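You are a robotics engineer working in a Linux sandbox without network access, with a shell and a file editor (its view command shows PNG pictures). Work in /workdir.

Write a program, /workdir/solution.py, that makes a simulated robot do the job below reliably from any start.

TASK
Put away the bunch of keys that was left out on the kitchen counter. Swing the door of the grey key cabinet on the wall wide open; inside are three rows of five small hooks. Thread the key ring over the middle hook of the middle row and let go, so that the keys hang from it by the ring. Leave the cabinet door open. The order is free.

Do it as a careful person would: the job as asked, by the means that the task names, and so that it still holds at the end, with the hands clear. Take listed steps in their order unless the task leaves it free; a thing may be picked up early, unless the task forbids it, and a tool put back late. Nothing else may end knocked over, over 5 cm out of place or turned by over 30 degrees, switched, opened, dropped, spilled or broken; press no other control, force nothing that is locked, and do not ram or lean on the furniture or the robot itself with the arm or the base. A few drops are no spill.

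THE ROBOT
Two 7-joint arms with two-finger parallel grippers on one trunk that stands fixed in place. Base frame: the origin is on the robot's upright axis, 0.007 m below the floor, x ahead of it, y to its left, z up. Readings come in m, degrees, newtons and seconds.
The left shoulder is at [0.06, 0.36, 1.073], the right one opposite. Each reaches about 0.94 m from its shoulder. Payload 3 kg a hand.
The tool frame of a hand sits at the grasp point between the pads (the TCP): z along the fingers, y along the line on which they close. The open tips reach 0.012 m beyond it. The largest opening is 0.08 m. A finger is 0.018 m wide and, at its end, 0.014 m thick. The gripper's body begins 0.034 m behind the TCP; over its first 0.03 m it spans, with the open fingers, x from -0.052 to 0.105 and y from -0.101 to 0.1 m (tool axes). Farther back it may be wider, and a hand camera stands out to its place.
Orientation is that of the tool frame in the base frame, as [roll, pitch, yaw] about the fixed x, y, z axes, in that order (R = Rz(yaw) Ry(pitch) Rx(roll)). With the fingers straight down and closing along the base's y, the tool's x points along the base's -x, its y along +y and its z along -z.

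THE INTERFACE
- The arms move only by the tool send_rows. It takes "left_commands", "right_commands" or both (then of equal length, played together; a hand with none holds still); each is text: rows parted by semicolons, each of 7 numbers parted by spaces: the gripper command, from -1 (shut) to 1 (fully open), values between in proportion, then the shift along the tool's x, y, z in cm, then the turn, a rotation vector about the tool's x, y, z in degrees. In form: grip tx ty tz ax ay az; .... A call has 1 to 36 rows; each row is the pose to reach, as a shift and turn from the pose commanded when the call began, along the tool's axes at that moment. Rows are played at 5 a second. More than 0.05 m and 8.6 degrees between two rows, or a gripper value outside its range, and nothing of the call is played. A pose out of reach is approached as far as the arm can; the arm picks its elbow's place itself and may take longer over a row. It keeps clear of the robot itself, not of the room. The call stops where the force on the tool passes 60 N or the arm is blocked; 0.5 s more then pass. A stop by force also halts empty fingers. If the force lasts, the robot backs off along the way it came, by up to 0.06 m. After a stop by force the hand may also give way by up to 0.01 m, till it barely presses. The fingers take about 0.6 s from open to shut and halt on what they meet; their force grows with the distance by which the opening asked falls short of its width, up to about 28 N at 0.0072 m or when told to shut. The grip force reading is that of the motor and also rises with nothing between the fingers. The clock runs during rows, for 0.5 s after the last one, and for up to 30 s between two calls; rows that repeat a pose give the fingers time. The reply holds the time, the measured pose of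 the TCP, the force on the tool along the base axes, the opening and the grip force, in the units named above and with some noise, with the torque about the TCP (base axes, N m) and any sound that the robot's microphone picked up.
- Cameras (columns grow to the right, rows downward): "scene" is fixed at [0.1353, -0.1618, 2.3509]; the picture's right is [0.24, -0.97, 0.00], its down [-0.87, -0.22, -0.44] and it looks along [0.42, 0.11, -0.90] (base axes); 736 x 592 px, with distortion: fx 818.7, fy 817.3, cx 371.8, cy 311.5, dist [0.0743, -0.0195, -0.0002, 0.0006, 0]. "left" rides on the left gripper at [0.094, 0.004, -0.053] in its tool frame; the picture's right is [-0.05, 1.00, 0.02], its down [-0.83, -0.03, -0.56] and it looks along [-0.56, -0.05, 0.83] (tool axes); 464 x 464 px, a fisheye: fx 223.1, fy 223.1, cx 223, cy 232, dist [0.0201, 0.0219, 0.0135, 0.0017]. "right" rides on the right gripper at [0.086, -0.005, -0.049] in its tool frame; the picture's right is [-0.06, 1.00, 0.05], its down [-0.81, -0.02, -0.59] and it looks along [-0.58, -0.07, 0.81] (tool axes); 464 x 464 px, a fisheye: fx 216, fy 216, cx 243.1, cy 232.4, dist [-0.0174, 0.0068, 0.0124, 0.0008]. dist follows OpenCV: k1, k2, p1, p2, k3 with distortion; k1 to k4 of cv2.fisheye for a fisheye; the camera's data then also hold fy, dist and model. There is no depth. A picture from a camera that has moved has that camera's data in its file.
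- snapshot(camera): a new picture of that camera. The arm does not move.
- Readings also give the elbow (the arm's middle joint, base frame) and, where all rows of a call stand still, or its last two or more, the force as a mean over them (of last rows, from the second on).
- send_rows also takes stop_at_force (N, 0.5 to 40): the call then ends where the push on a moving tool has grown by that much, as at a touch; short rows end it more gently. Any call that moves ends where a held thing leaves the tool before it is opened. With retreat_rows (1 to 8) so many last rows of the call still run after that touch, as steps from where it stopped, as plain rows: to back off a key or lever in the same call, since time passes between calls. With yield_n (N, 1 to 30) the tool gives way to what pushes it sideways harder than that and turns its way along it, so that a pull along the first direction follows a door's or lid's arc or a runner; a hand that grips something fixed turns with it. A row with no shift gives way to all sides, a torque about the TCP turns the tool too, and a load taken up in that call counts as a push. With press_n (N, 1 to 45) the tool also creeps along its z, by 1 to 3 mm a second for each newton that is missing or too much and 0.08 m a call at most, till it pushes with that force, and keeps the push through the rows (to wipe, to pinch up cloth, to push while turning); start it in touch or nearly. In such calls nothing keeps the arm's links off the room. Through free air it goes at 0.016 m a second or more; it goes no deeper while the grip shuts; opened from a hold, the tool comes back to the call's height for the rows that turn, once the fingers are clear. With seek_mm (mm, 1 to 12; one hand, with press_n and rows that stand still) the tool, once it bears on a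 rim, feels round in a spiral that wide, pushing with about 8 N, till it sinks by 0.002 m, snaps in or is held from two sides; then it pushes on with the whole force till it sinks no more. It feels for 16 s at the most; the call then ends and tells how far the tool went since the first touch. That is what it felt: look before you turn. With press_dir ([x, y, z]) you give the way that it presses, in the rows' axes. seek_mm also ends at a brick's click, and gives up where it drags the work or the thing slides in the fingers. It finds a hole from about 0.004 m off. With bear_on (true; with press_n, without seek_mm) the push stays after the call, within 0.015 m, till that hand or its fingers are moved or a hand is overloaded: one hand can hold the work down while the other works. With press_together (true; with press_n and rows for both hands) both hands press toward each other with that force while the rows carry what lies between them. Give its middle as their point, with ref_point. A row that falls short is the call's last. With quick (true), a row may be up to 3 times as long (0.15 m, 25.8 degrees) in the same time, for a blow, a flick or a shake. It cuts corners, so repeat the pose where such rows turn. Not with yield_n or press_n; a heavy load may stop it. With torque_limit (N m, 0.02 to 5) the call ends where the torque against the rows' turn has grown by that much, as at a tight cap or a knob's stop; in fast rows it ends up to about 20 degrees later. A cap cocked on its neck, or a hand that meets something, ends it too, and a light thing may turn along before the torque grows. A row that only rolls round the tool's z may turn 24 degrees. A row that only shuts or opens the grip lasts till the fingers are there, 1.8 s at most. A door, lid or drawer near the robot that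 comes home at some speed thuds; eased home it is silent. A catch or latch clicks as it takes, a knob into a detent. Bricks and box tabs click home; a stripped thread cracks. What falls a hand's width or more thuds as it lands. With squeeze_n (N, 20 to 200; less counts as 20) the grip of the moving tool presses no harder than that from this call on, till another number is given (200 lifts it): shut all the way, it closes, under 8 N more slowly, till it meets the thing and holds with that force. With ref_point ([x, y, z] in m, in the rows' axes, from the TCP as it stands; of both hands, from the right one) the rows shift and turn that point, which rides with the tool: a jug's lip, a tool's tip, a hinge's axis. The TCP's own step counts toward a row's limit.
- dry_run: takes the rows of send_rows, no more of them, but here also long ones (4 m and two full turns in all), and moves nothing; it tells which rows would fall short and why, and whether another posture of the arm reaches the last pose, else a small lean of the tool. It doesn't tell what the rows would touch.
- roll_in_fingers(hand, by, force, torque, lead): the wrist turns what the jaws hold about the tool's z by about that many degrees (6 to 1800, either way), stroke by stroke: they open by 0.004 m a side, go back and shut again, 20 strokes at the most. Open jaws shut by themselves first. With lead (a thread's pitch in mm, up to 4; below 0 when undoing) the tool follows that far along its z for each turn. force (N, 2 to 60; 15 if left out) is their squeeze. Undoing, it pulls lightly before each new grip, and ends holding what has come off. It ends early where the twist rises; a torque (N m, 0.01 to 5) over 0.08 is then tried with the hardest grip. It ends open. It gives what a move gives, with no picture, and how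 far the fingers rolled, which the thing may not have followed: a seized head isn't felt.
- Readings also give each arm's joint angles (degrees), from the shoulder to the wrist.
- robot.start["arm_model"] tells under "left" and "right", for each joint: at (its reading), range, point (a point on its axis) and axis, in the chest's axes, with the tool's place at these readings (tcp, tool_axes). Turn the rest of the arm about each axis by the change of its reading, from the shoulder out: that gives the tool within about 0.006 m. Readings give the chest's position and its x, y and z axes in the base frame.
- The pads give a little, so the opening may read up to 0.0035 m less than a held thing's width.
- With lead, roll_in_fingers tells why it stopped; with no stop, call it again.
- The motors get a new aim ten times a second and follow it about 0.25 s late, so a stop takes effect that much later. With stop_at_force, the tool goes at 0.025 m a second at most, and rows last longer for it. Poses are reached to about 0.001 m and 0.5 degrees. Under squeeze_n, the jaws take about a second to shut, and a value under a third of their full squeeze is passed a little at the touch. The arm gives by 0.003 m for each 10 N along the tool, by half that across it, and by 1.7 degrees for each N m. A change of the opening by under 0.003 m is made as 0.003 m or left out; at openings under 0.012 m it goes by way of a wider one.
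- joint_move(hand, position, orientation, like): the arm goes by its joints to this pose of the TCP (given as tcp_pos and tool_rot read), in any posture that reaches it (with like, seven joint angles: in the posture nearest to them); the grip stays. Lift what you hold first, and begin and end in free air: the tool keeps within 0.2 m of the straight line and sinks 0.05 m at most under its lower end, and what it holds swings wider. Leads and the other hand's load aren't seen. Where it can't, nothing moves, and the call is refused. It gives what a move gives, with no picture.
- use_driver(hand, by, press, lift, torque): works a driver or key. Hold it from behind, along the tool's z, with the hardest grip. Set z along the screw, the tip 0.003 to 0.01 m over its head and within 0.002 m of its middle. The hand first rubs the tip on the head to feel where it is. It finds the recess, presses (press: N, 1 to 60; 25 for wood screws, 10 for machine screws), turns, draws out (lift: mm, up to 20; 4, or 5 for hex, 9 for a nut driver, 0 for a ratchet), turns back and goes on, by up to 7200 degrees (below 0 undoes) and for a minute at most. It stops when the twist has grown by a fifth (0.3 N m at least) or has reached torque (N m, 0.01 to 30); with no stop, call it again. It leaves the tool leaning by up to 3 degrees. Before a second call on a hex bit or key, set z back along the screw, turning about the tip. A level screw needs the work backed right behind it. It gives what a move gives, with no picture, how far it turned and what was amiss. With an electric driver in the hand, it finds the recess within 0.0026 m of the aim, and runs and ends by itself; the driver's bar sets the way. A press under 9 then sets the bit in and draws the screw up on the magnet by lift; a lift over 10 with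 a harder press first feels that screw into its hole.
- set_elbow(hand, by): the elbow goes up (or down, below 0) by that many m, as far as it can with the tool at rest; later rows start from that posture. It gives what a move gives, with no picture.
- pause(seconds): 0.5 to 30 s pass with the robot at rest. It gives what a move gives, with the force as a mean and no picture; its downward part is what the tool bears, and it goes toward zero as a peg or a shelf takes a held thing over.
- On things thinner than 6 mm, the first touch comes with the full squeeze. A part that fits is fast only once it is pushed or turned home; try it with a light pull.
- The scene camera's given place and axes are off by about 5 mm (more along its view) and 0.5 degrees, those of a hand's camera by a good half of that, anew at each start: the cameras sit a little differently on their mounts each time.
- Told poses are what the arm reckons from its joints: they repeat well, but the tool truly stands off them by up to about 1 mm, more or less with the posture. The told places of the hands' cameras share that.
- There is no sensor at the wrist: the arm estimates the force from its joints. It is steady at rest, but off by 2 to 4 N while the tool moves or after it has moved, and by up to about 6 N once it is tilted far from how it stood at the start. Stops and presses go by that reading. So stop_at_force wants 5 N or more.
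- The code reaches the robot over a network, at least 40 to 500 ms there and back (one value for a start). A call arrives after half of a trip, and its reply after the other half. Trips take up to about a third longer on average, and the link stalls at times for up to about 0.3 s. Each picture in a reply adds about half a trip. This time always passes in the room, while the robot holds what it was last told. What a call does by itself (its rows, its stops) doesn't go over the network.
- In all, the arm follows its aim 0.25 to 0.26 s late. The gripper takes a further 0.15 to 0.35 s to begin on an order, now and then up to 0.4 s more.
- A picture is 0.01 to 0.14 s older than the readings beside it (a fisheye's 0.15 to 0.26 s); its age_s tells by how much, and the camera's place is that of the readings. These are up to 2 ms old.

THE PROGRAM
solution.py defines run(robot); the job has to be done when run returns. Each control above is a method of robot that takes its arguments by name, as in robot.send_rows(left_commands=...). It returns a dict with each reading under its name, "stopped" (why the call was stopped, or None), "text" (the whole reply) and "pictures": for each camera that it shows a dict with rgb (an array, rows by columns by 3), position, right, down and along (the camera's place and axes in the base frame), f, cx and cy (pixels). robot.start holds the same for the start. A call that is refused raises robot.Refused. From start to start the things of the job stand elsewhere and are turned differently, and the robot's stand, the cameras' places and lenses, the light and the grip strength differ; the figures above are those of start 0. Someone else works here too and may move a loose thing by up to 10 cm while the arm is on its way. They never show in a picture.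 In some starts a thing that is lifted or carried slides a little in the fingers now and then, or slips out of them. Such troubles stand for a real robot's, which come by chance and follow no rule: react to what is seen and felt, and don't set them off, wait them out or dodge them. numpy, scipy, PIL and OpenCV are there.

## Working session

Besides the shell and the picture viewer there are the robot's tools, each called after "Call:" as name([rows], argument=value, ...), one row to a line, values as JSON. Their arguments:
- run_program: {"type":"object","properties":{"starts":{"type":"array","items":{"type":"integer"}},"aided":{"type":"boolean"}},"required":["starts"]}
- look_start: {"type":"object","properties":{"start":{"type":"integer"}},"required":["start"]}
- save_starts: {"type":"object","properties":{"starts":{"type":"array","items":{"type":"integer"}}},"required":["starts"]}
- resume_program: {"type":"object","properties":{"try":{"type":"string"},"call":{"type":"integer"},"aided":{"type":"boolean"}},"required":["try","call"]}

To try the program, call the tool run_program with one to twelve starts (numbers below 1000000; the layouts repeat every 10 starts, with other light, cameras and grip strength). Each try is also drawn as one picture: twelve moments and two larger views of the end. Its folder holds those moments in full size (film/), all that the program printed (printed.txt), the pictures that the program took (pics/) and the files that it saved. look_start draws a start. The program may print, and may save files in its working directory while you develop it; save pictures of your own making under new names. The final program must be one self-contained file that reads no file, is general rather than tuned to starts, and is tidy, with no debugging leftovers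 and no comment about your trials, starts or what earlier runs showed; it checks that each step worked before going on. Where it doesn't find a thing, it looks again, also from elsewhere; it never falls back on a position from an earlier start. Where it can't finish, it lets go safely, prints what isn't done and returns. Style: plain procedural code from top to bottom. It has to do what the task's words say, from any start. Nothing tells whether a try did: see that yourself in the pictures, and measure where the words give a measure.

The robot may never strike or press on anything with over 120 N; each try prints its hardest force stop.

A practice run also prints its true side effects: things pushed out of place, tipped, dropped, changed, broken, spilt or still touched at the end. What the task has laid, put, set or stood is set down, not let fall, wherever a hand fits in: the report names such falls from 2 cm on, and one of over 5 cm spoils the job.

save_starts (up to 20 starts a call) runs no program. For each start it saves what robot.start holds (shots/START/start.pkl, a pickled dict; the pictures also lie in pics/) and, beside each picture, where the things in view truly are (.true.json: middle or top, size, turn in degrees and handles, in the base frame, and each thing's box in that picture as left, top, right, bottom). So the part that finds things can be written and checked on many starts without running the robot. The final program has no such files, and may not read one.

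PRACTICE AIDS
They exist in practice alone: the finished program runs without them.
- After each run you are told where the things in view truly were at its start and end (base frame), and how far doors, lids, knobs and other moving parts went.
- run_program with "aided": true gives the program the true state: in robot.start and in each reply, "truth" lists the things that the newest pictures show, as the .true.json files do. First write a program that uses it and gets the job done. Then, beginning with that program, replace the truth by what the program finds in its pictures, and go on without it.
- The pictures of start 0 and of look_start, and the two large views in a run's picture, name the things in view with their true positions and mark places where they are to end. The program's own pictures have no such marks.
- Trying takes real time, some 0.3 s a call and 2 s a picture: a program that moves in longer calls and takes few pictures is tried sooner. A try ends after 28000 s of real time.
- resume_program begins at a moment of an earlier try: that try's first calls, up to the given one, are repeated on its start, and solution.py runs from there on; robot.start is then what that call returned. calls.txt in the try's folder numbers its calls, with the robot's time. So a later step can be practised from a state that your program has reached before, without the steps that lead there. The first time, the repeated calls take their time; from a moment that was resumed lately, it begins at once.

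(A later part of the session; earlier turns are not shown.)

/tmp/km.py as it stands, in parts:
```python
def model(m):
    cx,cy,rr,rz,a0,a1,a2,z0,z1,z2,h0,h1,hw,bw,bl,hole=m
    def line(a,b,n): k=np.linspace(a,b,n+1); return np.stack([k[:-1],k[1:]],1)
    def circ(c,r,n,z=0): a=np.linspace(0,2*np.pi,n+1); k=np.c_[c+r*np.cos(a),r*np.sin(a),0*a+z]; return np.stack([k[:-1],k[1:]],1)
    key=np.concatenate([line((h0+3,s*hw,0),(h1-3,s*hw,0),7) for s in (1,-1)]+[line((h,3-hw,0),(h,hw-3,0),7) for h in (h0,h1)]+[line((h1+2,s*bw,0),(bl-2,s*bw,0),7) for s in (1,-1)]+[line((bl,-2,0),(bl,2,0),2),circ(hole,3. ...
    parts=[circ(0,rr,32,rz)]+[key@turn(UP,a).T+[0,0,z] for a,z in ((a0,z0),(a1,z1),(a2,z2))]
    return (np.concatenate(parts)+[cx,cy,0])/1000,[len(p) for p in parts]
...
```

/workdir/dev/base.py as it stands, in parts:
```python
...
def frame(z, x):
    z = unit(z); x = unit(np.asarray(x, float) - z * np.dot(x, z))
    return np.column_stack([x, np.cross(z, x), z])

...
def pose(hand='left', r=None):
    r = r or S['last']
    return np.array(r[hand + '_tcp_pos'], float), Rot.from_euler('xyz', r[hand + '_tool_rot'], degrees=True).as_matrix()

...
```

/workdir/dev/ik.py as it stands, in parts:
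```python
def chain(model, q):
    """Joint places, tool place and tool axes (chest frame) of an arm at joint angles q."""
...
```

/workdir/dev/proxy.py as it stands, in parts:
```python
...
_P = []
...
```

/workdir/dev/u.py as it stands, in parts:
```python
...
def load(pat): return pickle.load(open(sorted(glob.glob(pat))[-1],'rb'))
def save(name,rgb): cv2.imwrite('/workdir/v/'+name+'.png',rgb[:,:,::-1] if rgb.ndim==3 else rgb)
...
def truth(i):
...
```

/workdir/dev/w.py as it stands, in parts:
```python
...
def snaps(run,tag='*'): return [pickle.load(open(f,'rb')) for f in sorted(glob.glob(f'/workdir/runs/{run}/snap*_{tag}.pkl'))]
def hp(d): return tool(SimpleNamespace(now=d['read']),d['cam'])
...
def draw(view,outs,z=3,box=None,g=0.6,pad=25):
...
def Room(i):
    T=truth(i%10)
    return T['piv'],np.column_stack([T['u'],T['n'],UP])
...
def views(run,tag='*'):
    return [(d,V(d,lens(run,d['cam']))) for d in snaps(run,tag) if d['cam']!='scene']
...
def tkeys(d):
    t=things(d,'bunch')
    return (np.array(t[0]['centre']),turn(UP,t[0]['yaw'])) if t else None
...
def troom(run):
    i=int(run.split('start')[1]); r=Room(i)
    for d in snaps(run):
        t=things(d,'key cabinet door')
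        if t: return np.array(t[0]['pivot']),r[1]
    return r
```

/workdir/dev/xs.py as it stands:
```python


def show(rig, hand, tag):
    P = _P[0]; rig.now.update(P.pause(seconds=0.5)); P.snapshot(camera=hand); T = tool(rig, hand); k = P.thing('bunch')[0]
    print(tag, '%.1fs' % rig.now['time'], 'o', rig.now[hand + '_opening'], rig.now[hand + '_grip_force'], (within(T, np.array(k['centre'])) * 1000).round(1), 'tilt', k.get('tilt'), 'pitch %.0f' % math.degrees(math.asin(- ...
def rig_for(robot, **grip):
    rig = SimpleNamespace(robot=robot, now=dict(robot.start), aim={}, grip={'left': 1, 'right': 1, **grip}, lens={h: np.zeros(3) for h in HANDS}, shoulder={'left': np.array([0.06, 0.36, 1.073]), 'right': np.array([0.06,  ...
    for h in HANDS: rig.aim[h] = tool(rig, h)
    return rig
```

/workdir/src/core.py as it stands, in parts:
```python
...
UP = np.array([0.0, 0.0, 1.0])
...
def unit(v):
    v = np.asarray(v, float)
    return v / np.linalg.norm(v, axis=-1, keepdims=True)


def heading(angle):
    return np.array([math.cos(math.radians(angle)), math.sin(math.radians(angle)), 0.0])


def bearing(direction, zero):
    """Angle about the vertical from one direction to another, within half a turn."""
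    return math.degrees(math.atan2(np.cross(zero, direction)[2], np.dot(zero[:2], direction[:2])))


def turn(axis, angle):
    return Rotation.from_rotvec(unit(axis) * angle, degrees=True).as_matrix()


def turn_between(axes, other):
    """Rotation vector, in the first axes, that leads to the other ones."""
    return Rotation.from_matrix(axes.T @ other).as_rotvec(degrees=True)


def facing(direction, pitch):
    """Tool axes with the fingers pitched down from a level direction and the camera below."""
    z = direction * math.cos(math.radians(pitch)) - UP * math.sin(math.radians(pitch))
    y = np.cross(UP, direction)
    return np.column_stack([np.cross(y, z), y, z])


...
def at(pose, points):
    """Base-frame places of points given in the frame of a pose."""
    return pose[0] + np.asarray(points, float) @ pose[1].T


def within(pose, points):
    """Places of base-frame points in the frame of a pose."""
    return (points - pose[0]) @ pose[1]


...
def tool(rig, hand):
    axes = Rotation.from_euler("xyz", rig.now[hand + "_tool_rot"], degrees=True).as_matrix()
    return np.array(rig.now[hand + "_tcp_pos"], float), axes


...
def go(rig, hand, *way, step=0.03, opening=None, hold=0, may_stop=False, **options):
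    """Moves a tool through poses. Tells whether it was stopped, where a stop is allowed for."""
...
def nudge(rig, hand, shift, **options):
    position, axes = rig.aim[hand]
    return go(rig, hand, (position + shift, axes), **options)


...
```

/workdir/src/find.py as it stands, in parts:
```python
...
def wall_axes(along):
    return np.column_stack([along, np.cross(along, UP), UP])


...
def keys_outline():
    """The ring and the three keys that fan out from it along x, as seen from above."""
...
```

```bash
cd /workdir; cat > dev/x2.py <<'EOF'
def run(robot):
    rig = rig_for(robot, left=-1)
    p, R = rig.aim['left']; d = -unit(R[:, 0] * (1, 1, 0))
    show(rig, 'left', 's')
    for pitch, dz in ((60, 0), (30, 0.01), (15, 0.03), (0, 0.06)):
        go(rig, 'left', (p + UP * dz, facing(turn(UP, (90 - pitch) * 0.5) @ d, pitch)), may_stop=True)
        show(rig, 'left', str(np.round(rig.now['left_joint angles'])))
        if rig.now['left_opening'] < 0.02: return
    for i in range(8):
        nudge(rig, 'left', np.array([0, 0, 0.02]), may_stop=True)
        show(rig, 'left', i)
        if rig.now['left_opening'] < 0.02: break
EOF
dev/mk dev/xs.py dev/x2.py; python - <<'EOF'
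exec(open('/workdir/dev/w.py').read())
d=snaps('027_start13','take_keys')[0]; print(hp(d)); R=troom('027_start13'); print(R, within(R,hp(d)[0]))
for i in range(10):
    T=truth(i); R=Room(i); print(i,{k:v for k,v in T.items() if k not in('piv','u','n')}.keys(), within(R,np.array([0.06,0.36,1.073])), within(R,np.array([0.06,-0.36,1.073])))
EOF
```

```text
892 solution.py
(array([0.6333, 0.2828, 0.9502]), array([[-0.829 , -0.5592, -0.0043],
       [-0.5592,  0.829 , -0.0029],
       [ 0.0052, -0.    , -1.    ]]))
(array([0.822, 0.02 , 1.294]), array([[-0.6207, -0.784 ,  0.    ],
       [-0.784 ,  0.6207,  0.    ],
       [ 0.    ,  0.    ,  1.    ]])) [-0.0889  0.3111 -0.3438]
0 dict_keys(['door', 'keys', 'hook', 'now', 'knob']) [ 0.2574  0.8561 -0.234 ] [ 0.7589  0.3395 -0.234 ]
1 dict_keys(['door', 'keys', 'now', 'knob']) [ 0.2467  0.8145 -0.225 ] [ 0.7541  0.3037 -0.225 ]
2 dict_keys(['door', 'keys', 'hook', 'now', 'knob']) [ 0.2866  0.7949 -0.228 ] [ 0.8135  0.3041 -0.228 ]
3 dict_keys(['door', 'keys', 'now', 'knob']) [ 0.2064  0.8085 -0.221 ] [ 0.7709  0.3616 -0.221 ]
4 dict_keys(['door', 'keys', 'hook', 'now', 'knob']) [ 0.2409  0.8911 -0.233 ] [ 0.694   0.3316 -0.233 ]
5 dict_keys(['door', 'keys', 'hook', 'now', 'knob']) [ 0.2999  0.7971 -0.233 ] [ 0.7786  0.2593 -0.233 ]
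6 dict_keys(['door', 'keys', 'hook', 'now', 'knob']) [ 0.2682  0.7963 -0.218 ] [ 0.7524  0.2634 -0.218 ]
7 dict_keys(['door', 'keys', 'hook', 'now', 'knob']) [ 0.1905  0.8322 -0.232 ] [ 0.7119  0.3356 -0.232 ]
8 dict_keys(['door', 'keys', 'hook', 'now', 'knob']) [ 0.1893  0.6065 -0.235 ] [ 0.9088  0.5801 -0.235 ]
9 dict_keys(['door', 'keys', 'hook', 'now', 'knob']) [ 0.2803  0.869  -0.234 ] [ 0.7554  0.3279 -0.234 ]
```

View /workdir/runs/032_start13/film.png

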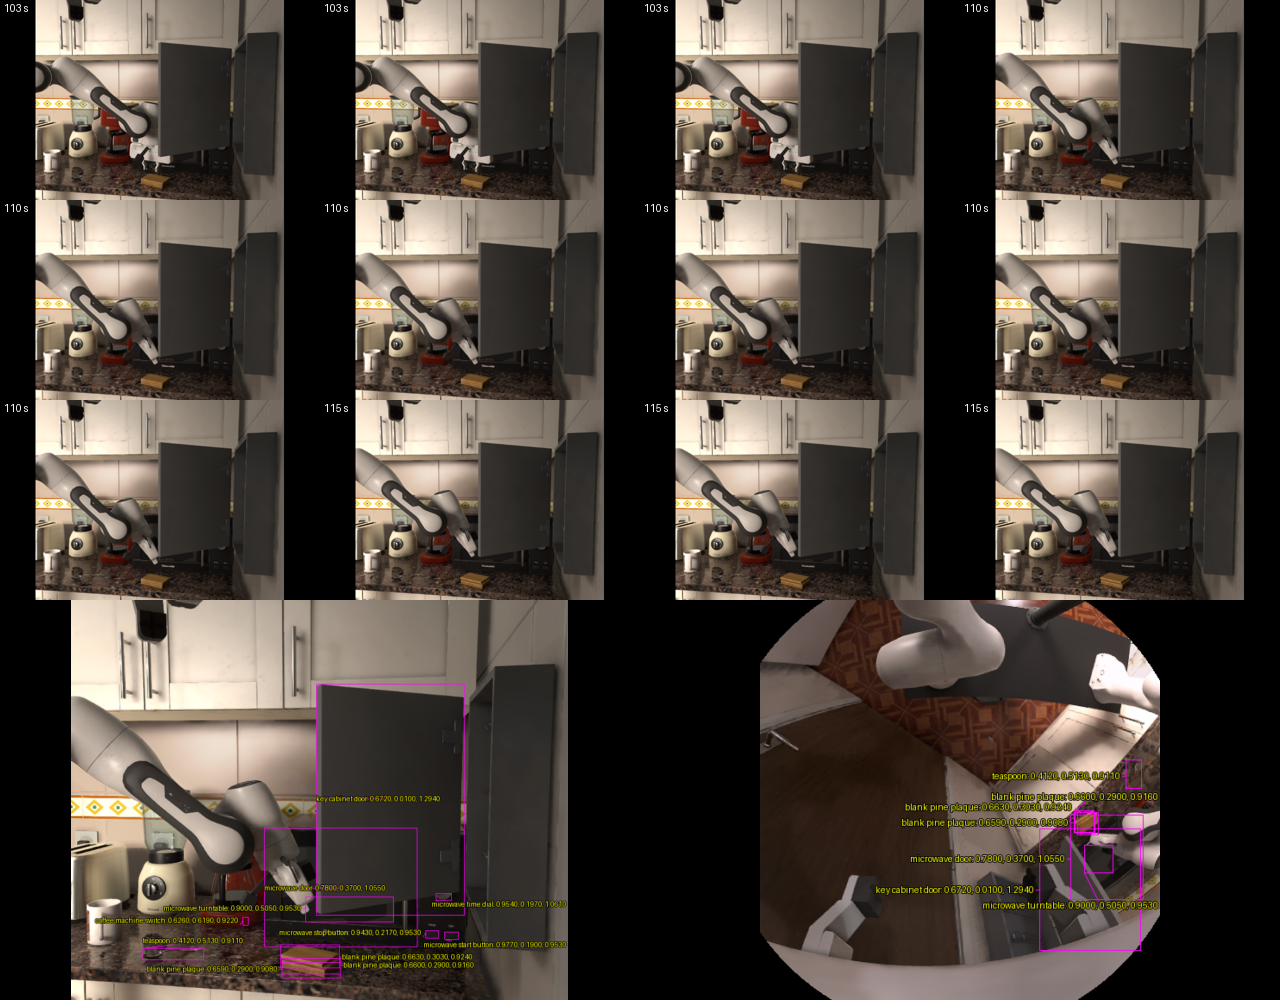

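```bash
cd /workdir; cat > dev/x2.py <<'EOF'
def run(robot):
    rig = rig_for(robot, left=-1)
    p, R = rig.aim['left']; d = -unit(R[:, 0] * (1, 1, 0))
    show(rig, 'left', 's')
    for pitch, dz in ((60, 0), (30, 0.03), (15, 0.04), (0, 0.055)):
        go(rig, 'left', (p + UP * dz, facing(turn(UP, -(90 - pitch) * 0.2) @ d, pitch)), may_stop=True)
        show(rig, 'left', str(np.round(rig.now['left_joint angles'])))
        if rig.now['left_opening'] < 0.02: return
    for i in range(8):
        nudge(rig, 'left', np.array([0, 0, 0.02]), may_stop=True)
        show(rig, 'left', i)
        if rig.now['left_opening'] < 0.02: break
EOF
dev/mk dev/xs.py dev/x2.py
```

```text
892 solution.py
```

Call:
resume_program(try="027_start13", call=56, aided=true)

```text
start 13: the program ran to its end; ended at 137 s after 38 calls; force stops 0; side effects: house keys is still touched; picture: runs/033_start13/film.png
truly, at the start (base frame, m): key cabinet door middle [0.699, -0.066, 1.294], turned to 19.4 degrees (shut 0.0, open 105.0); bunch of keys middle [0.659, 0.288, 0.931], turned -64.0 degrees
truly, at the end (base frame, m): key cabinet door middle [0.672, 0.01, 1.294], turned to 50.4 degrees (shut 0.0, open 105.0); bunch of keys middle [0.639, 0.286, 1.201], turned -96.0 degrees; middle third key hook top [0.772, -0.132, 1.303], turned -129.0 degrees; microwave door middle [0.78, 0.37, 1.055], turned to 0.0 degrees (shut 0.0, open 100.0); blank pine plaque middle [0.66, 0.29, 0.924], turned -57.0 degrees; blank pine plaque middle [0.66, 0.29, 0.916], turned -58.0 degrees; blank pine plaque middle [0.659, 0.29, 0.908], turned 122.0 degrees; microwave time dial middle [0.954, 0.197, 1.061], turned to -0.0 degrees (shut 0.0, open 330.0); microwave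 stop button middle [0.943, 0.217, 0.953], slid to -0.0 (shut 0.0, open 0.002); microwave turntable middle [0.9, 0.505, 0.953], turned to 0.0 degrees (shut 0.0, open 90.0); microwave start button middle [0.977, 0.19, 0.953], slid to -0.0 (shut 0.0, open 0.002); coffee machine switch middle [0.626, 0.619, 0.922], turned to -7.0 degrees (shut -7.0, open 7.0); teaspoon middle [0.412, 0.513, 0.911], turned 180.0 degrees
truly, parts that move: key cabinet door turns from 0 (shut) to 105 (open) degrees: 19.4 at the start, 19.4 to 50.4 on the way, 50.4 at the end; microwave door turns from 0 (shut) to 100 (open) degrees: 0 at the start, 0 to 0 on the way, 0 at the end; microwave time dial turns from 0 (shut) to 330 (open) degrees: -0 at the start, -0 to -0 on the way, -0 at the end; microwave stop button slides from 0 (shut) to 2 (open) mm: -0 at the start, -0 to -0 on the way, -0 at the end; coffee machine switch turns from -7 (shut) to 7 (open) degrees: -7 at the start, -7 to -7 on the way, -7 at the end; microwave start button slides from 0 (shut) to 2 (open) mm: -0 at the start, -0 to -0 on the way, -0 at the end; microwave turntable turns from 0 (shut) to 90 (open) degrees: 0 at the start, 0 to 0 on the way, 0 at the end; right counter cupboard door turns from 0 (shut) to 94 (open) degrees: 0 at the start, 0 to 0 on the way, 0 at the end
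s 104.5s o 0.0356 26.6 [-24.8   2.8   1.3] tilt 0 pitch 90 
[ 19.   6. -12. 133. -45.  23.  75.] 107.6s o 0.0352 25.8 [-22.9   2.7   2.3] tilt 30 pitch 60 
[ 94.  48. -85. 146.  -8. -18.  64.] 112.6s o 0.0352 26.2 [-22.9   2.6   2.6] tilt 60 pitch 30 
[ 93.  66. -82. 148.   4. -33.  69.] 115.4s o 0.0352 25.4 [-20.    1.7   2.4] tilt 75 pitch 15 
[ 93.  70. -83. 148.   1. -33.  73.] 117.7s o 0.0352 25.6 [-20.1   1.7   1.6] tilt 76 pitch 14 
0 120.1s o 0.0352 25.6 [-20.7   2.5   2.5] tilt 76 pitch 14 
1 122.4s o 0.0352 25.8 [-20.5   2.5   2.2] tilt 76 pitch 14 
2 124.9s o 0.0352 25.8 [-20.1   2.2   2.2] tilt 76 pitch 14 
3 127.2s o 0.0352 25.6 [-20.5   2.3   2.3] tilt 76 pitch 14 
4 129.5s o 0.0352 25.9 [-20.8   1.6   2.5] tilt 76 pitch 14 
5 132.0s o 0.0352 26.0 [-20.5   1.5   2.2] tilt 76 pitch 14 
6 134.6s o 0.0352 25.8 [-20.2   2.4   2.5] tilt 76 pitch 14 
7 137.0s o 0.0352 25.5 [-20.6   1.7   2.6] tilt 76 pitch 14 
cpu 0
```

```bash
cd /workdir; cat > dev/x2.py <<'EOF'
def run(robot):
    rig = rig_for(robot, left=-1)
    p, R = rig.aim['left']; d = -unit(R[:, 0] * (1, 1, 0))
    for pitch, dz in ((60, 0), (45, 0.03), (45, 0.055)):
        go(rig, 'left', (p + UP * dz, facing(turn(UP, -(90 - pitch) * 0.8) @ d, pitch)), may_stop=True)
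        show(rig, 'left', str(np.round(rig.now['left_joint angles'])))
        if rig.now['left_opening'] < 0.02: return
    for i in range(8):
        nudge(rig, 'left', np.array([0, 0, 0.02]), may_stop=True)
        show(rig, 'left', i)
        if rig.now['left_opening'] < 0.02: break
EOF
dev/mk dev/xs.py dev/x2.py
```

```text
891 solution.py
```

Call:
resume_program(try="027_start13", call=56, aided=true)

```text
start 13: the program ran to its end; ended at 115 s after 12 calls; force stops 0; side effects: none; picture: runs/034_start13/film.png
truly, at the start (base frame, m): key cabinet door middle [0.699, -0.066, 1.294], turned to 19.4 degrees (shut 0.0, open 105.0); bunch of keys middle [0.659, 0.288, 0.931], turned -64.0 degrees
truly, at the end (base frame, m): key cabinet door middle [0.672, 0.01, 1.294], turned to 50.4 degrees (shut 0.0, open 105.0); bunch of keys middle [0.669, 0.279, 0.931], turned -158.0 degrees; middle third key hook top [0.772, -0.132, 1.303], turned -129.0 degrees; blank pine plaque middle [0.661, 0.29, 0.924], turned -58.0 degrees; blank pine plaque middle [0.66, 0.29, 0.916], turned -58.0 degrees; blank pine plaque middle [0.659, 0.29, 0.908], turned 122.0 degrees; microwave door middle [0.78, 0.37, 1.055], turned to 0.0 degrees (shut 0.0, open 100.0); microwave time dial middle [0.954, 0.197, 1.061], turned to -0.0 degrees (shut 0.0, open 330.0); microwave stop button middle [0.943, 0.217, 0.953], slid to -0.0 (shut 0.0, open 0.002); coffee machine switch middle [0.626, 0.619, 0.922], turned to -7.0 degrees (shut -7.0, open 7.0); microwave turntable middle [0.9, 0.505, 0.953], turned to 0.0 degrees (shut 0.0, open 90.0); teaspoon middle [0.412, 0.513, 0.911], turned 180.0 degrees; microwave start button middle [0.977, 0.19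, 0.953], slid to -0.0 (shut 0.0, open 0.002); coffee jug middle [0.616, 0.698, 1.01], turned -128.0 degrees
truly, parts that move: key cabinet door turns from 0 (shut) to 105 (open) degrees: 19.4 at the start, 19.4 to 50.4 on the way, 50.4 at the end; microwave door turns from 0 (shut) to 100 (open) degrees: 0 at the start, 0 to 0 on the way, 0 at the end; microwave stop button slides from 0 (shut) to 2 (open) mm: -0 at the start, -0 to -0 on the way, -0 at the end; coffee machine switch turns from -7 (shut) to 7 (open) degrees: -7 at the start, -7 to -7 on the way, -7 at the end; microwave time dial turns from 0 (shut) to 330 (open) degrees: -0 at the start, -0 to -0 on the way, -0 at the end; microwave turntable turns from 0 (shut) to 90 (open) degrees: 0 at the start, 0 to 0 on the way, 0 at the end; microwave start button slides from 0 (shut) to 2 (open) mm: -0 at the start, -0 to -0 on the way, -0 at the end
[ 16.   5. -11. 137. -37.  12.  50.] 106.4s o 0.0356 27.4 [-24.3   3.1   1.5] tilt 30 pitch 60 
[  18.    6.  -20.  128. -108.   -4.  107.] 109.5s o 0.0356 26.6 [-24.9   2.6   1.6] tilt 45 pitch 45 
[ 20.   2. -22. 134. -83.  -3.  81.] 111.9s o 0.0356 26.9 [-24.3   2.5   1.8] tilt 45 pitch 45 
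0 114.5s o 0.0 0.0 [ 62.8  -3.1 113.5] tilt 0 pitch 45 
cpu 0
```

```bash
cd /workdir; cat > dev/x2.py <<'EOF'
def run(robot):
    rig = rig_for(robot, left=-1)
    p, R = rig.aim['left']; d = -unit(R[:, 0] * (1, 1, 0))
    for pitch, dz in ((60, 0), (30, 0.03), (30, 0.055)):
        go(rig, 'left', (p + UP * dz, facing(turn(UP, -(90 - pitch) * 0.2) @ d, pitch)), may_stop=True)
        show(rig, 'left', str(np.round(rig.now['left_joint angles'])))
        if rig.now['left_opening'] < 0.02: return
    for i in range(5):
        nudge(rig, 'left', np.array([0, 0, 0.02]), may_stop=True)
        show(rig, 'left', i)
        if rig.now['left_opening'] < 0.02: break
EOF
dev/mk dev/xs.py dev/x2.py
```

```text
891 solution.py
```

Call:
resume_program(try="027_start13", call=56, aided=true)

```text
start 13: the program ran to its end; ended at 126 s after 24 calls; force stops 0; side effects: house keys is still touched; picture: runs/035_start13/film.png
truly, at the start (base frame, m): key cabinet door middle [0.699, -0.066, 1.294], turned to 19.4 degrees (shut 0.0, open 105.0); bunch of keys middle [0.659, 0.288, 0.931], turned -64.0 degrees
truly, at the end (base frame, m): key cabinet door middle [0.672, 0.01, 1.294], turned to 50.4 degrees (shut 0.0, open 105.0); bunch of keys middle [0.654, 0.292, 1.145], turned -125.0 degrees; middle third key hook top [0.772, -0.132, 1.303], turned -129.0 degrees; microwave door middle [0.78, 0.37, 1.055], turned to 0.0 degrees (shut 0.0, open 100.0); blank pine plaque middle [0.66, 0.29, 0.924], turned -57.0 degrees; blank pine plaque middle [0.66, 0.29, 0.916], turned -58.0 degrees; blank pine plaque middle [0.659, 0.29, 0.908], turned 122.0 degrees; microwave time dial middle [0.954, 0.197, 1.061], turned to -0.0 degrees (shut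 0.0, open 330.0); microwave stop button middle [0.943, 0.217, 0.953], slid to -0.0 (shut 0.0, open 0.002); microwave turntable middle [0.9, 0.505, 0.953], turned to 0.0 degrees (shut 0.0, open 90.0); coffee machine switch middle [0.626, 0.619, 0.922], turned to -7.0 degrees (shut -7.0, open 7.0); microwave start button middle [0.977, 0.19, 0.953], slid to -0.0 (shut 0.0, open 0.002); teaspoon middle [0.412, 0.513, 0.911], turned 180.0 degrees; coffee jug middle [0.616, 0.698, 1.01], turned -128.0 degrees
truly, parts that move: key cabinet door turns from 0 (shut) to 105 (open) degrees: 19.4 at the start, 19.4 to 50.4 on the way, 50.4 at the end; microwave door turns from 0 (shut) to 100 (open) degrees: 0 at the start, 0 to 0 on the way, 0 at the end; microwave stop button slides from 0 (shut) to 2 (open) mm: -0 at the start, -0 to -0 on the way, -0 at the end; coffee machine switch turns from -7 (shut) to 7 (open) degrees: -7 at the start, -7 to -7 on the way, -7 at the end; microwave time dial turns from 0 (shut) to 330 (open) degrees: -0 at the start, -0 to -0 on the way, -0 at the end; microwave turntable turns from 0 (shut) to 90 (open) degrees: 0 at the start, 0 to 0 on the way, 0 at the end; microwave start button slides from 0 (shut) to 2 (open) mm: -0 at the start, -0 to -0 on the way, -0 at the end
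[ 19.   5. -12. 133. -45.  23.  75.] 106.2s o 0.0356 27.8 [-24.3   3.5   2. ] tilt 30 pitch 60 
[ 94.  48. -85. 146.  -8. -18.  63.] 111.1s o 0.0356 27.2 [-24.4   3.    1.6] tilt 60 pitch 30 
[ 98.  45. -90. 146.  -9. -15.  61.] 113.4s o 0.0356 27.1 [-24.3   2.6   2. ] tilt 60 pitch 30 
0 115.8s o 0.0356 27.5 [-19.7   1.6  15.6] tilt 31 pitch 30 
1 118.1s o 0.0356 27.3 [-20.    1.6  15.5] tilt 31 pitch 30 
2 120.5s o 0.0356 27.1 [-19.1   0.8  15.3] tilt 31 pitch 30 
3 122.9s o 0.0356 26.9 [-19.2   1.8  15.6] tilt 31 pitch 30 
4 125.3s o 0.0356 27.3 [-20.    1.2  15.3] tilt 31 pitch 30 
cpu 0
```

```bash
cd /workdir; cat dev/u.py | head -60; cat > /tmp/a.py <<'EOF'
exec(open('/workdir/dev/w.py').read())
def notes(run):
    f=open(f'/workdir/runs/{run}/notes.pkl','rb'); out=[]
    while True:
        try: out.append(pickle.load(f))
        except EOFError: return out
ims=[]
for run in ('027_start23','027_start27','027_start7','027_start14'):
    VV=views(run); N=notes(run)
    for n,what,x,s in N:
        if what=='held':
            d,v=VV[n-1]; k=tkeys(d)
            t=(within(v.hand,k[0]),x[1])
            ims.append(draw(v,[at(v.hand,at(x,keys_outline()))],z=3,box=(160,250,300,365)))
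            print(run,n,s,x[0]*1000,t[0]*1000)
ims=ims[0::2]+ims[1::2]
save('a',np.vstack([np.hstack(ims[:4]),np.hstack(ims[4:8])]))
EOF
python /tmp/a.py; ls v | head
```

```text
import glob, json, sys
exec(open('/workdir/dev/base.py').read()); exec(open('/workdir/dev/cam.py').read())
np.set_printoptions(precision=4,suppress=True,linewidth=200)
def load(pat): return pickle.load(open(sorted(glob.glob(pat))[-1],'rb'))
def save(name,rgb): cv2.imwrite('/workdir/v/'+name+'.png',rgb[:,:,::-1] if rgb.ndim==3 else rgb)
def grid(im,res,step,col=(0,255,0)):
    im=im.copy(); h,w=im.shape[:2]; o=im.copy()
    for k in range(-100,100):
        x=int(round((w-1)/2+k*step/res)); y=int(round((h-1)/2+k*step/res))
        cv2.line(o,(x,0),(x,h),col,1); cv2.line(o,(0,y),(w,y),col,1)
    im=cv2.addWeighted(im,.8,o,.2,0)
    for k in range(-100,100):
        x=int(round((w-1)/2+k*step/res)); y=int(round((h-1)/2+k*step/res))
        cv2.putText(im,'%g'%round(k*step*1000),(x,10),0,.35,(255,255,0)); cv2.putText(im,'%g'%round(k*step*1000),(0,y),0,.35,(255,255,0))
    return im
def tile(ims,n):
    ims=list(ims)
    h=max(i.shape[0] for i in ims); w=max(i.shape[1] for i in ims)
    ims=[np.pad(i if i.ndim==3 else np.dstack([i]*3),((0,h-i.shape[0]),(0,w-i.shape[1]),(0,0))) for i in ims]
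    while len(ims)%n: ims.append(ims[0]*0)
    return np.vstack([np.hstack(ims[k:k+n]) for k in range(0,len(ims),n)])
def truth(i):
    T={}
    for j in (i%10,i%10+10,i):
        for f in glob.glob(f'/workdir/shots/{j}/pics/*.true.json'):
            for t in json.load(open(f))['things']: T[t['name'].split()[-1]]=t
    d=T['door']; piv=np.array(d['pivot']); c=np.array(d['centre'])
    h=np.array(d['handles'][0])
    u=turn(UP,d['now']+math.degrees(math.atan2(0.026,0.253)))@unit((h-piv)*[1,1,0])
    T.update(piv=piv,u=u,n=np.cross(u,UP),now=d['now'],knob=h)
    return T
def gam(im,g=0.6): return (255*(im/255.)**g).astype(np.uint8)
from scipy.optimize import least_squares
def corrected(d, x):
    pic=dict(d['pic']); p,R=pose(d['cam'],d['read'])
    Q=Rot.from_rotvec(R@x[3:6]).as_matrix()
    pic['position']=pic['position']+R@x[:3]
    for k in ('right','down','along'): pic[k]=Q@pic[k]
    if len(x)>6:
        pic['f']=pic['f']*(1+x[6]); pic['fy']=pic['fy']*(1+x[6]); pic['cx']+=x[7]*100; pic['cy']+=x[8]*100
    return pic
027_start23 12 0.40356784159781195 [-24.3057   2.6156   2.6958] [-24.8397   3.1922   2.9133]
027_start23 17 0.5797866499593863 [-23.4977   2.6306   3.4471] [-20.2512   2.3078   1.4324]
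027_start27 15 0.3670764744516928 [-24.547    2.4479   4.1227] [-23.0777   2.3327   2.3959]
027_start27 20 0.6026005366122714 [-24.0749   2.1972   4.2675] [-19.758    1.8178   1.9814]
027_start7 15 0.3807012582939389 [-24.5216   3.2753   3.4343] [-25.5852   3.2977   3.0893]
027_start7 20 0.5893625595503709 [-22.2383   2.6924   3.3486] [-19.1651   2.4258   2.6821]
027_start14 13 0.3428692334731335 [-23.9354   2.6635   2.2382] [-24.9051   3.4435   2.3615]
027_start14 20 0.5325429887256428 [-19.8527   1.8765   2.4997] [-20.8701   2.4961   1.8105]
a.png
b.png
left.png
right.png
sc0.png
sc12.png
sc18.png
sc6.png
t.png
```

View /workdir/v/a.png

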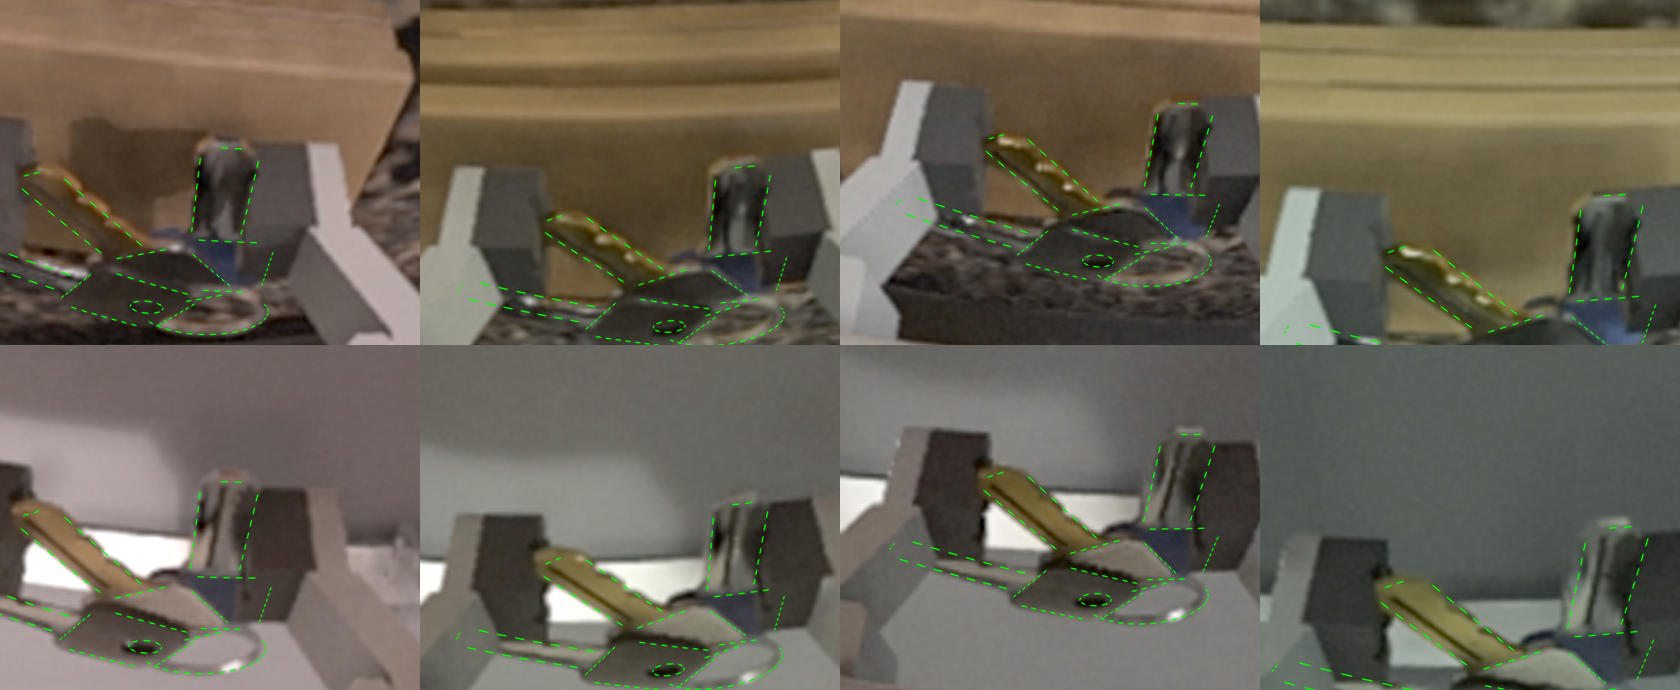

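```bash
cd /workdir; cat dev/ik.py; cat dev/audit.py; python - <<'EOF'
exec(open('/workdir/dev/w.py').read())
for i in range(20):
    R=Room(i); T={}
    for f in glob.glob(f'/workdir/shots/{i}/pics/*.true.json'):
        for t in json.load(open(f))['things']: T[t['name']]=t
    out=[]
    for n,t in T.items():
        c=t.get('centre') or t.get('top')
        p=within(R,np.array(c))
        if -0.33<p[0]<0.05 and p[1]<0.9 and -0.45<p[2]<0 and 'microwave' not in n and 'door' not in n: out.append('%s%s'%(n.split()[-1],p.round(2)))
    print(i,' '.join(out))
EOF
```

```text
def chain(model, q):
    """Joint places, tool place and tool axes (chest frame) of an arm at joint angles q."""
    R, t, places = np.eye(3), np.zeros(3), []
    for angle, at, point, axis in zip(q, model['at'], np.array(model['point']), model['axis']):
        places.append(R @ point + t)
        Q = turn(axis, angle - at)
        R, t = R @ Q, R @ (point - Q @ point) + t
    return np.array(places), R @ model['tcp'] + t, R @ np.array(model['tool_axes']).T

def postures(model, p, R, swing=0):
    low, high = (np.array(model['range']) + [6, -6]).T
    def miss(q):
        _, at, axes = chain(model, q)
        return np.r_[(at - p) * 1000, Rot.from_matrix(axes @ R.T).as_rotvec(degrees=True) * 4, (q[2]-swing) * 0.02]
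    reach = p - model['point'][0]
    first = math.degrees(math.atan2(reach[1], reach[0])) * model['axis'][0][2]
    out = []
    for twist in (0, -80, 80):
        for roll in (-150, -45, 60):
            r = least_squares(miss, [first, 20, 0, 90, twist, 45, roll], bounds=(low, high), max_nfev=40)
            if np.linalg.norm(r.fun[:6]) < 1 and not any(abs(r.x - o).max() < 5 for o in out): out.append(r.x)
    return out
exec(open('/workdir/dev/u.py').read())
import re
SIDE=1
def links(model,q):
    R,t,P,A=np.eye(3),np.zeros(3),[],[]
    for angle,a0,point,axis in zip(q,model['at'],np.array(model['point']),np.array(model['axis'])):
        P.append(R@point+t); A.append(R@axis); Q=turn(axis,angle-a0); R,t=R@Q,R@(point-Q@point)+t
    tcp=R@model['tcp']+t; T=R@np.array(model['tool_axes']).T
    s=[('elbow',P[3]+A[3]*d,.06) for d in (-.06,0,.06)]+[('upper',P[1]+unit(P[2]-P[1])*d,.06) for d in (.12,.2)]
    s+=[('fore',P[4]+A[4]*z*np.sign(A[4]@(P[4]-P[3]))-A[5]*y*SIDE,r) for y,z,r in [(0,-.3,.058),(0,-.22,.055),(.052,-.18,.04),(.08,-.14,.03),(.088,-.09,.03),(.082,0,.052),(0,0,.052)]]
    s+=[('wrist',P[6]+T[:,2]*z,.047) for z in (-.035,.02,.07)]
    s+=[('hand',tcp+T@[x,y,z],.02) for x in (-.03,.015) for y in (-.08,0,.08) for z in (-.054,-.085)]+[('cam',tcp+T@[.105,0,-.065],.022)]
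    return s,tcp
def box(p,lo,hi): return np.linalg.norm(np.maximum(np.maximum(np.array(lo)-p,p-np.array(hi)),0))
def audit(run,lim=0.06,show=True):
    i=int(run.split('start')[1]); T=truth(i%10); piv,u,n=T['piv'],T['u'],T['n']; M=np.column_stack([u,n,UP])
    rd=load(f'/workdir/runs/{run}/snap001*')['read']; mod=rd['arm_model']; q={h:np.array(mod[h]['at']) for h in mod}; a=T['now']; out=[]
    for line in open(f'/workdir/runs/{run}/log.txt'):
        m=re.match(r'(\d+) (\w+) (\S*) (left|right) t .* o (\S+) (\S+) q (\[.*?\])',line)
        if not m: continue
        k,name,where,h,o,f,q1=m.groups(); q1=np.array(eval(q1)); best={}
        tcp=(links(mod[h],q1)[1]+[0,0,1.073]-piv)@M
        pulling='ajar' in where and float(f)>10
        for fr in np.linspace(0,1,15 if name=='joint_move' else 2)[1:]:
            for tag,p,r in links(mod[h],q[h]+(q1-q[h])*fr)[0]:
                p=p+[0,0,1.073]-piv; w=p@M; d=p@(turn(UP,-a)@M)
                for ob,dist in dict(door=min(box(d,(0,-.012,-.18),(.3,0,.18)),np.linalg.norm(d-[.253,.026,-.036])-.018),cab=box(w,(0,-.09,-.18),(.3,-.012,.18)),wall=w[1]+.08,micro=box(w,(-.6,-.04,-.39),(-.231,.44,-.1)),counter=box(w,(-.7,-.1,-1.3),(-.045,2,-.39)),coffee=box(w,(-.6,.46,-.39),(-.2,1.2,-.05)),cup=box(w,(-.7,-.1,.17),(-.27,2,1))).items():
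                    if ob=='door' and pulling: continue
                    if dist-r<best.get(ob,(9,))[0]: best[ob]=(round(dist-r,3),tag)
        if pulling: a=math.degrees(math.atan2(tcp[1],tcp[0]))-5.9
        elif a>45 and h=='left' and tcp[0]<.09 and tcp[1]<.22 and tcp[2]>-.08: a=101
        q[h]=q1
        near={o:(float(v[0]),v[1]) for o,v in best.items() if v[0]<(lim*1.7 if name=='joint_move' else lim)}
        out.append((k,name,where,h,near))
        if near and show: print(k,name[:5],where,h,np.round(tcp,2),near)
    return out
if __name__=='__main__':
    for r in sys.argv[1:]: print(r); audit(r)
0 keys[-0.1   0.24 -0.36]
1 keys[-0.11  0.31 -0.36]
2 keys[-0.11  0.24 -0.36]
3 keys[-0.11  0.29 -0.36]
4 keys[-0.12  0.28 -0.36]
5 keys[-0.12  0.27 -0.36]
6 keys[-0.12  0.28 -0.36]
7 keys[-0.09  0.12 -0.36]
8 keys[-0.11  0.14 -0.36]
9 keys[-0.11  0.16 -0.36]
10 keys[-0.1   0.24 -0.36]
11 keys[-0.11  0.31 -0.36]
12 keys[-0.11  0.24 -0.36]
13 keys[-0.11  0.29 -0.36]
14 keys[-0.12  0.28 -0.36]
15 keys[-0.12  0.27 -0.36]
16 keys[-0.12  0.28 -0.36]
17 keys[-0.09  0.12 -0.36]
18 keys[-0.11  0.14 -0.36]
19 keys[-0.11  0.16 -0.36]
```

```bash
cd /workdir; cat > /tmp/b.py <<'EOF'
exec(open('/workdir/dev/w.py').read())
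from scipy.optimize import least_squares
Rot=Rotation
exec(open('/workdir/dev/ik.py').read())
st=pickle.load(open('/workdir/shots/0/start.pkl','rb')); M=st['arm_model']; print(M['left']['range'])
def before(frame, place, pitch, yaw=0): return at(frame, place), facing(turn(UP, yaw) @ -frame[1][:, 1], pitch)
def track(model,q,pose):
    low,high=(np.array(model['range'])+[2,-2]).T; q0=np.clip(q,low+.01,high-.01)
    def miss(q):
        _,t,A=chain(model,q)
        return np.r_[(t+[0,0,1.073]-pose[0])*1000,Rot.from_matrix(A@pose[1].T).as_rotvec(degrees=True)*4,(q-q0)*0.02]
    r=least_squares(miss,q0,bounds=(low,high),max_nfev=30); return r.x,np.linalg.norm(r.fun[:6])
for i in (1,3,5,7,8,0,4,9):
    R=Room(i); k=within(R,np.array(truth(i)['keys']['centre'])); h='right' if i in(0,4,9) else 'left'
    sh=np.array([0.06,0.36 if h=='left' else -0.36,1.073]); rad=bearing(at(R,k)-sh,-R[1][:,1])
    for dy in (0,-20,-35,25):
        q=np.array([14,13,-4,124,2,44,42.] if h=='left' else [46,60,-17,47,16,67,-6.])
        W=np.array([(0.03,0.017,83,90),(0.02,0.04,60,(90+rad+dy)/2),(0.02,0.12,12,rad+dy)])
        for a,b in zip(W,W[1:]):
            for w in np.linspace(a,b,8): q,e=track(M[h],q,before(R,k+(w[0],0,w[1]),w[2],w[3]))
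        print(i,h,'rad %.0f'%rad,dy,q.round(),'err %.1f'%e,'elbow',within(R,chain(M[h],q)[0][3]+[0,0,1.073]).round(2))
EOF
python /tmp/b.py
```

```text
[[-164.0, 164.0], [-99.0, 99.0], [-164.0, 164.0], [6.0, 174.0], [-164.0, 164.0], [-33.0, 179.0], [-209.0, 119.0]]
1 left rad 35 0 [ -78.   67.   91.  137. -162.   45.  100.] err 0.4 elbow [-0.04  0.9  -0.1 ]
1 left rad 35 -20 [ -78.   77.   88.  127. -162.   18.   85.] err 0.0 elbow [-0.06  0.91 -0.15]
1 left rad 35 -35 [-69.  55.  70. 135. -54. -27. -17.] err 0.0 elbow [-0.04  0.86 -0.07]
1 left rad 35 25 [ -69.   48.   92.  139. -144.   74.  117.] err 0.0 elbow [-0.    0.83 -0.01]
3 left rad 32 0 [ -83.   70.   91.  140. -162.   47.   98.] err 1.8 elbow [-0.09  0.89 -0.11]
3 left rad 32 -20 [ -83.   78.   88.  130. -162.   19.   83.] err 0.0 elbow [-0.1   0.9  -0.16]
3 left rad 32 -35 [-77.  61.  76. 141. -38. -24. -36.] err 0.0 elbow [-0.09  0.86 -0.09]
3 left rad 32 25 [ -74.   49.   94.  142. -144.   75.  117.] err 0.0 elbow [-0.04  0.82 -0.01]
5 left rad 39 0 [ -68.   49.   84.  124. -162.   37.  117.] err 0.0 elbow [ 0.04  0.83 -0.03]
5 left rad 39 -20 [-62.  59.  80. 132.  -0. -31. -60.] err 15.2 elbow [ 0.01  0.82 -0.08]
5 left rad 39 -35 [-54.  48.  56. 118. -71. -31.  10.] err 0.0 elbow [ 0.02  0.79 -0.06]
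5 left rad 39 25 [ -60.   45.   85.  128. -142.   68.  117.] err 0.0 elbow [ 0.06  0.79 -0.01]
7 left rad 22 0 [ 35.  31. -14. 110.  -0. -31.   7.] err 32.7 elbow [ 0.14  0.6  -0.  ]
7 left rad 22 -20 [-27.  51.  55. 110. -23. -31. -25.] err 0.0 elbow [-0.05  0.68 -0.07]
7 left rad 22 -35 [-22.  56.  43.  84. -95. -31.  43.] err 0.0 elbow [-0.05  0.66 -0.1 ]
7 left rad 22 25 [ 85.  78. -92. 107. -41. -21. 117.] err 0.0 elbow [ 0.33  0.55 -0.16]
8 left rad 33 0 [  47.  -51.  -79.  148. -162.   42.  117.] err 0.0 elbow [-0.04  0.72 -0.03]
8 left rad 33 -20 [  50.  -75.  -89.  139. -162.   19.   87.] err 0.0 elbow [-0.09  0.75 -0.15]
8 left rad 33 -35 [-125.   73.   88.  128. -162.   -2.   84.] err 0.0 elbow [-0.1   0.72 -0.14]
8 left rad 33 25 [  58.  -50.  -76.  151. -141.   77.  117.] err 0.0 elbow [-0.04  0.67 -0.02]
0 right rad 83 0 [  36.   74.   16.    8.  162.  -24. -177.] err 29.2 elbow [ 0.43  0.32 -0.23]
0 right rad 83 -20 [  40.   95. -142.    8.   90.   22.   54.] err 87.6 elbow [ 0.44  0.27 -0.2 ]
0 right rad 83 -35 [  46.   93. -157.    8.   89.   51.   70.] err 74.3 elbow [ 0.44  0.32 -0.17]
0 right rad 83 25 [ 36.  85. -22.   8.  91.  35. -72.] err 85.9 elbow [ 0.44  0.27 -0.28]
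4 right rad 86 0 [ 35.  38.   1. 100.   0. -31.  -1.] err 20.4 elbow [ 0.44  0.31 -0.03]
4 right rad 86 -20 [ 78.  54. -47.  97.  36. -26.  10.] err 0.0 elbow [ 0.43  0.46 -0.09]
4 right rad 86 -35 [ 94.  78. -78.  98.  29.  -2.  50.] err 0.0 elbow [ 0.45  0.54 -0.18]
4 right rad 86 25 [   0.   38.   43.   89.  115.   17. -147.] err 0.0 elbow [ 0.47  0.22 -0.02]
9 right rad 79 0 [  29.   75.   16.    8.  162.  -22. -177.] err 19.4 elbow [ 0.43  0.28 -0.23]
9 right rad 79 -20 [ 28.  86.  25.   8. -90.  22.  68.] err 75.0 elbow [ 0.44  0.29 -0.29]
9 right rad 79 -35 [ 35.  84.  18.   8. -90.  49.  78.] err 63.0 elbow [ 0.43  0.32 -0.28]
9 right rad 79 25 [ 30.  85. -22.   8.  91.  33. -73.] err 73.5 elbow [ 0.45  0.23 -0.28]
```

```bash
cd /workdir; cat > dev/x2.py <<'EOF'
def run(robot):
    rig = rig_for(robot, left=-1); P = _P[0]
    cab = np.array([0.822, 0.02, 1.294]), wall_axes(np.array([-0.6207, -0.784, 0]))
    k = np.array([-0.11, 0.29, -0.363])
    def say(tag): print(tag, rig.now['time'], np.round(rig.now['left_joint angles']), np.round(np.linalg.norm(turn_between(rig.aim['left'][1], tool(rig, 'left')[1])), 1), within(cab, np.array(rig.now['left_elbow'])).round(2), rig.now['text'][:200].split('\n')[0])
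    go(rig, 'left', before(cab, k + (0.02, 0.02, 0.04), 60, 45), before(cab, k + (0, 0.02, 0.12), 12, 5), may_stop=True); say('up')
    show(rig, 'left', '')
    go(rig, 'left', before(cab, (0.05, 0.32, -0.08), 12), may_stop=True); say('out')
    go(rig, 'left', before(cab, (0.33, 0.29, -0.06), 12), may_stop=True); say('a')
    go(rig, 'left', before(cab, (0.33, 0.115, -0.06), 12), may_stop=True); say('b')
    go(rig, 'left', *[before(cab, 0.26 * heading(angle) + (0.108, -0.075, -0.06), 12) for angle in np.linspace(45, 98, 30)], may_stop=True); say('c')
    show(rig, 'left', '')
    go(rig, 'left', before(cab, (0.2, 0.25, 0), -35), may_stop=True); say('d'); print(rig.now['text'][:900])
    go(rig, 'left', before(cab, (0.2, 0.2, 0), 12), hold=3, may_stop=True); say('e'); print(within(cab, tool(rig, 'left')[0]))
EOF
dev/mk dev/xs.py dev/x2.py
```

```text
894 solution.py
```

Call:
resume_program(try="027_start13", call=55, aided=true)

```text
start 13: the program ran to its end; ended at 126 s after 10 calls; force stops 0; side effects: house keys is still touched; picture: runs/036_start13/film.png
truly, at the start (base frame, m): key cabinet door middle [0.699, -0.066, 1.294], turned to 19.4 degrees (shut 0.0, open 105.0); bunch of keys middle [0.659, 0.288, 0.931], turned -64.0 degrees
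truly, at the end (base frame, m): key cabinet door middle [0.719, 0.129, 1.294], turned to 100.8 degrees (shut 0.0, open 105.0); bunch of keys middle [0.571, 0.051, 1.283], turned -112.0 degrees; middle third key hook top [0.772, -0.132, 1.303], turned -129.0 degrees; blank pine plaque middle [0.66, 0.29, 0.924], turned -57.0 degrees; blank pine plaque middle [0.66, 0.29, 0.916], turned -58.0 degrees; microwave door middle [0.78, 0.37, 1.055], turned to 0.0 degrees (shut 0.0, open 100.0); blank pine plaque middle [0.659, 0.29, 0.908], turned 122.0 degrees
truly, parts that move: key cabinet door turns from 0 (shut) to 105 (open) degrees: 19.4 at the start, 19.4 to 100.8 on the way, 100.8 at the end; microwave door turns from 0 (shut) to 100 (open) degrees: 0 at the start, 0 to 0 on the way, 0 at the end; microwave time dial turns from 0 (shut) to 330 (open) degrees: -0 at the start, -0 to -0 on the way, -0 at the end; microwave stop button slides from 0 (shut) to 2 (open) mm: -0 at the start, -0 to -0 on the way, -0 at the end; coffee machine switch turns from -7 (shut) to 7 (open) degrees: -7 at the start, -7 to -7 on the way, -7 at the end; microwave start button slides from 0 (shut) to 2 (open) mm: -0 at the start, -0 to -0 on the way, -0 at the end; microwave turntable turns from 0 (shut) to 90 (open) degrees: 0 at the start, 0 to 0 on the way, 0 at the end; right counter cupboard door turns from 0 (shut) to 94 (open) degrees: 0 at the start, 0 to 0 on the way, 0 at the end
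up 107.3 [  92.   15.  -94.  139.  133.   55. -138.] 0.4 [0.22 0.7  0.09] time: 107.3
 108.5s o 0.0352 26.0 [-19.9   1.6   2.4] tilt 78 pitch 12 
out 111.1 [ 139.   50. -130.  148.  124.   52. -101.] 0.4 [0.42 0.79 0.02] time: 111.1
a 113.8 [ 158.   68. -112.  138.  124.   23.  -68.] 0.4 [ 0.49  0.88 -0.07] time: 113.8
b 115.7 [125.  65. -97. 107. 127.  24. -66.] 0.4 [ 0.48  0.71 -0.08] time: 115.7
c 122.6 [ 114.   56. -108.  126.  133.   52.  -90.] 0.4 [ 0.43  0.67 -0.02] time: 122.6
 123.8s o 0.0352 25.8 [-20.1   2.    2.7] tilt 78 pitch 12 
TROUBLE the left hand fell short of its goal time: 125.6
left_tcp_pos: [0.5714, 0.0486, 1.2627]
left_tool_rot: [0.9, 79.5, -37.2]
left_wrist_force: [-2.0, 3.2, -0.2]
left_ft_torque: [0.55, 0.39, 0.27]
left_opening: 0.0352
left_grip_force: 25.8
left_joint angles: [130.8, 52.9, -112.2, 134.3, 164.0, 49.7, -115.7]
left_elbow: [-0.0349, 0.133, 1.2
cpu 0
```

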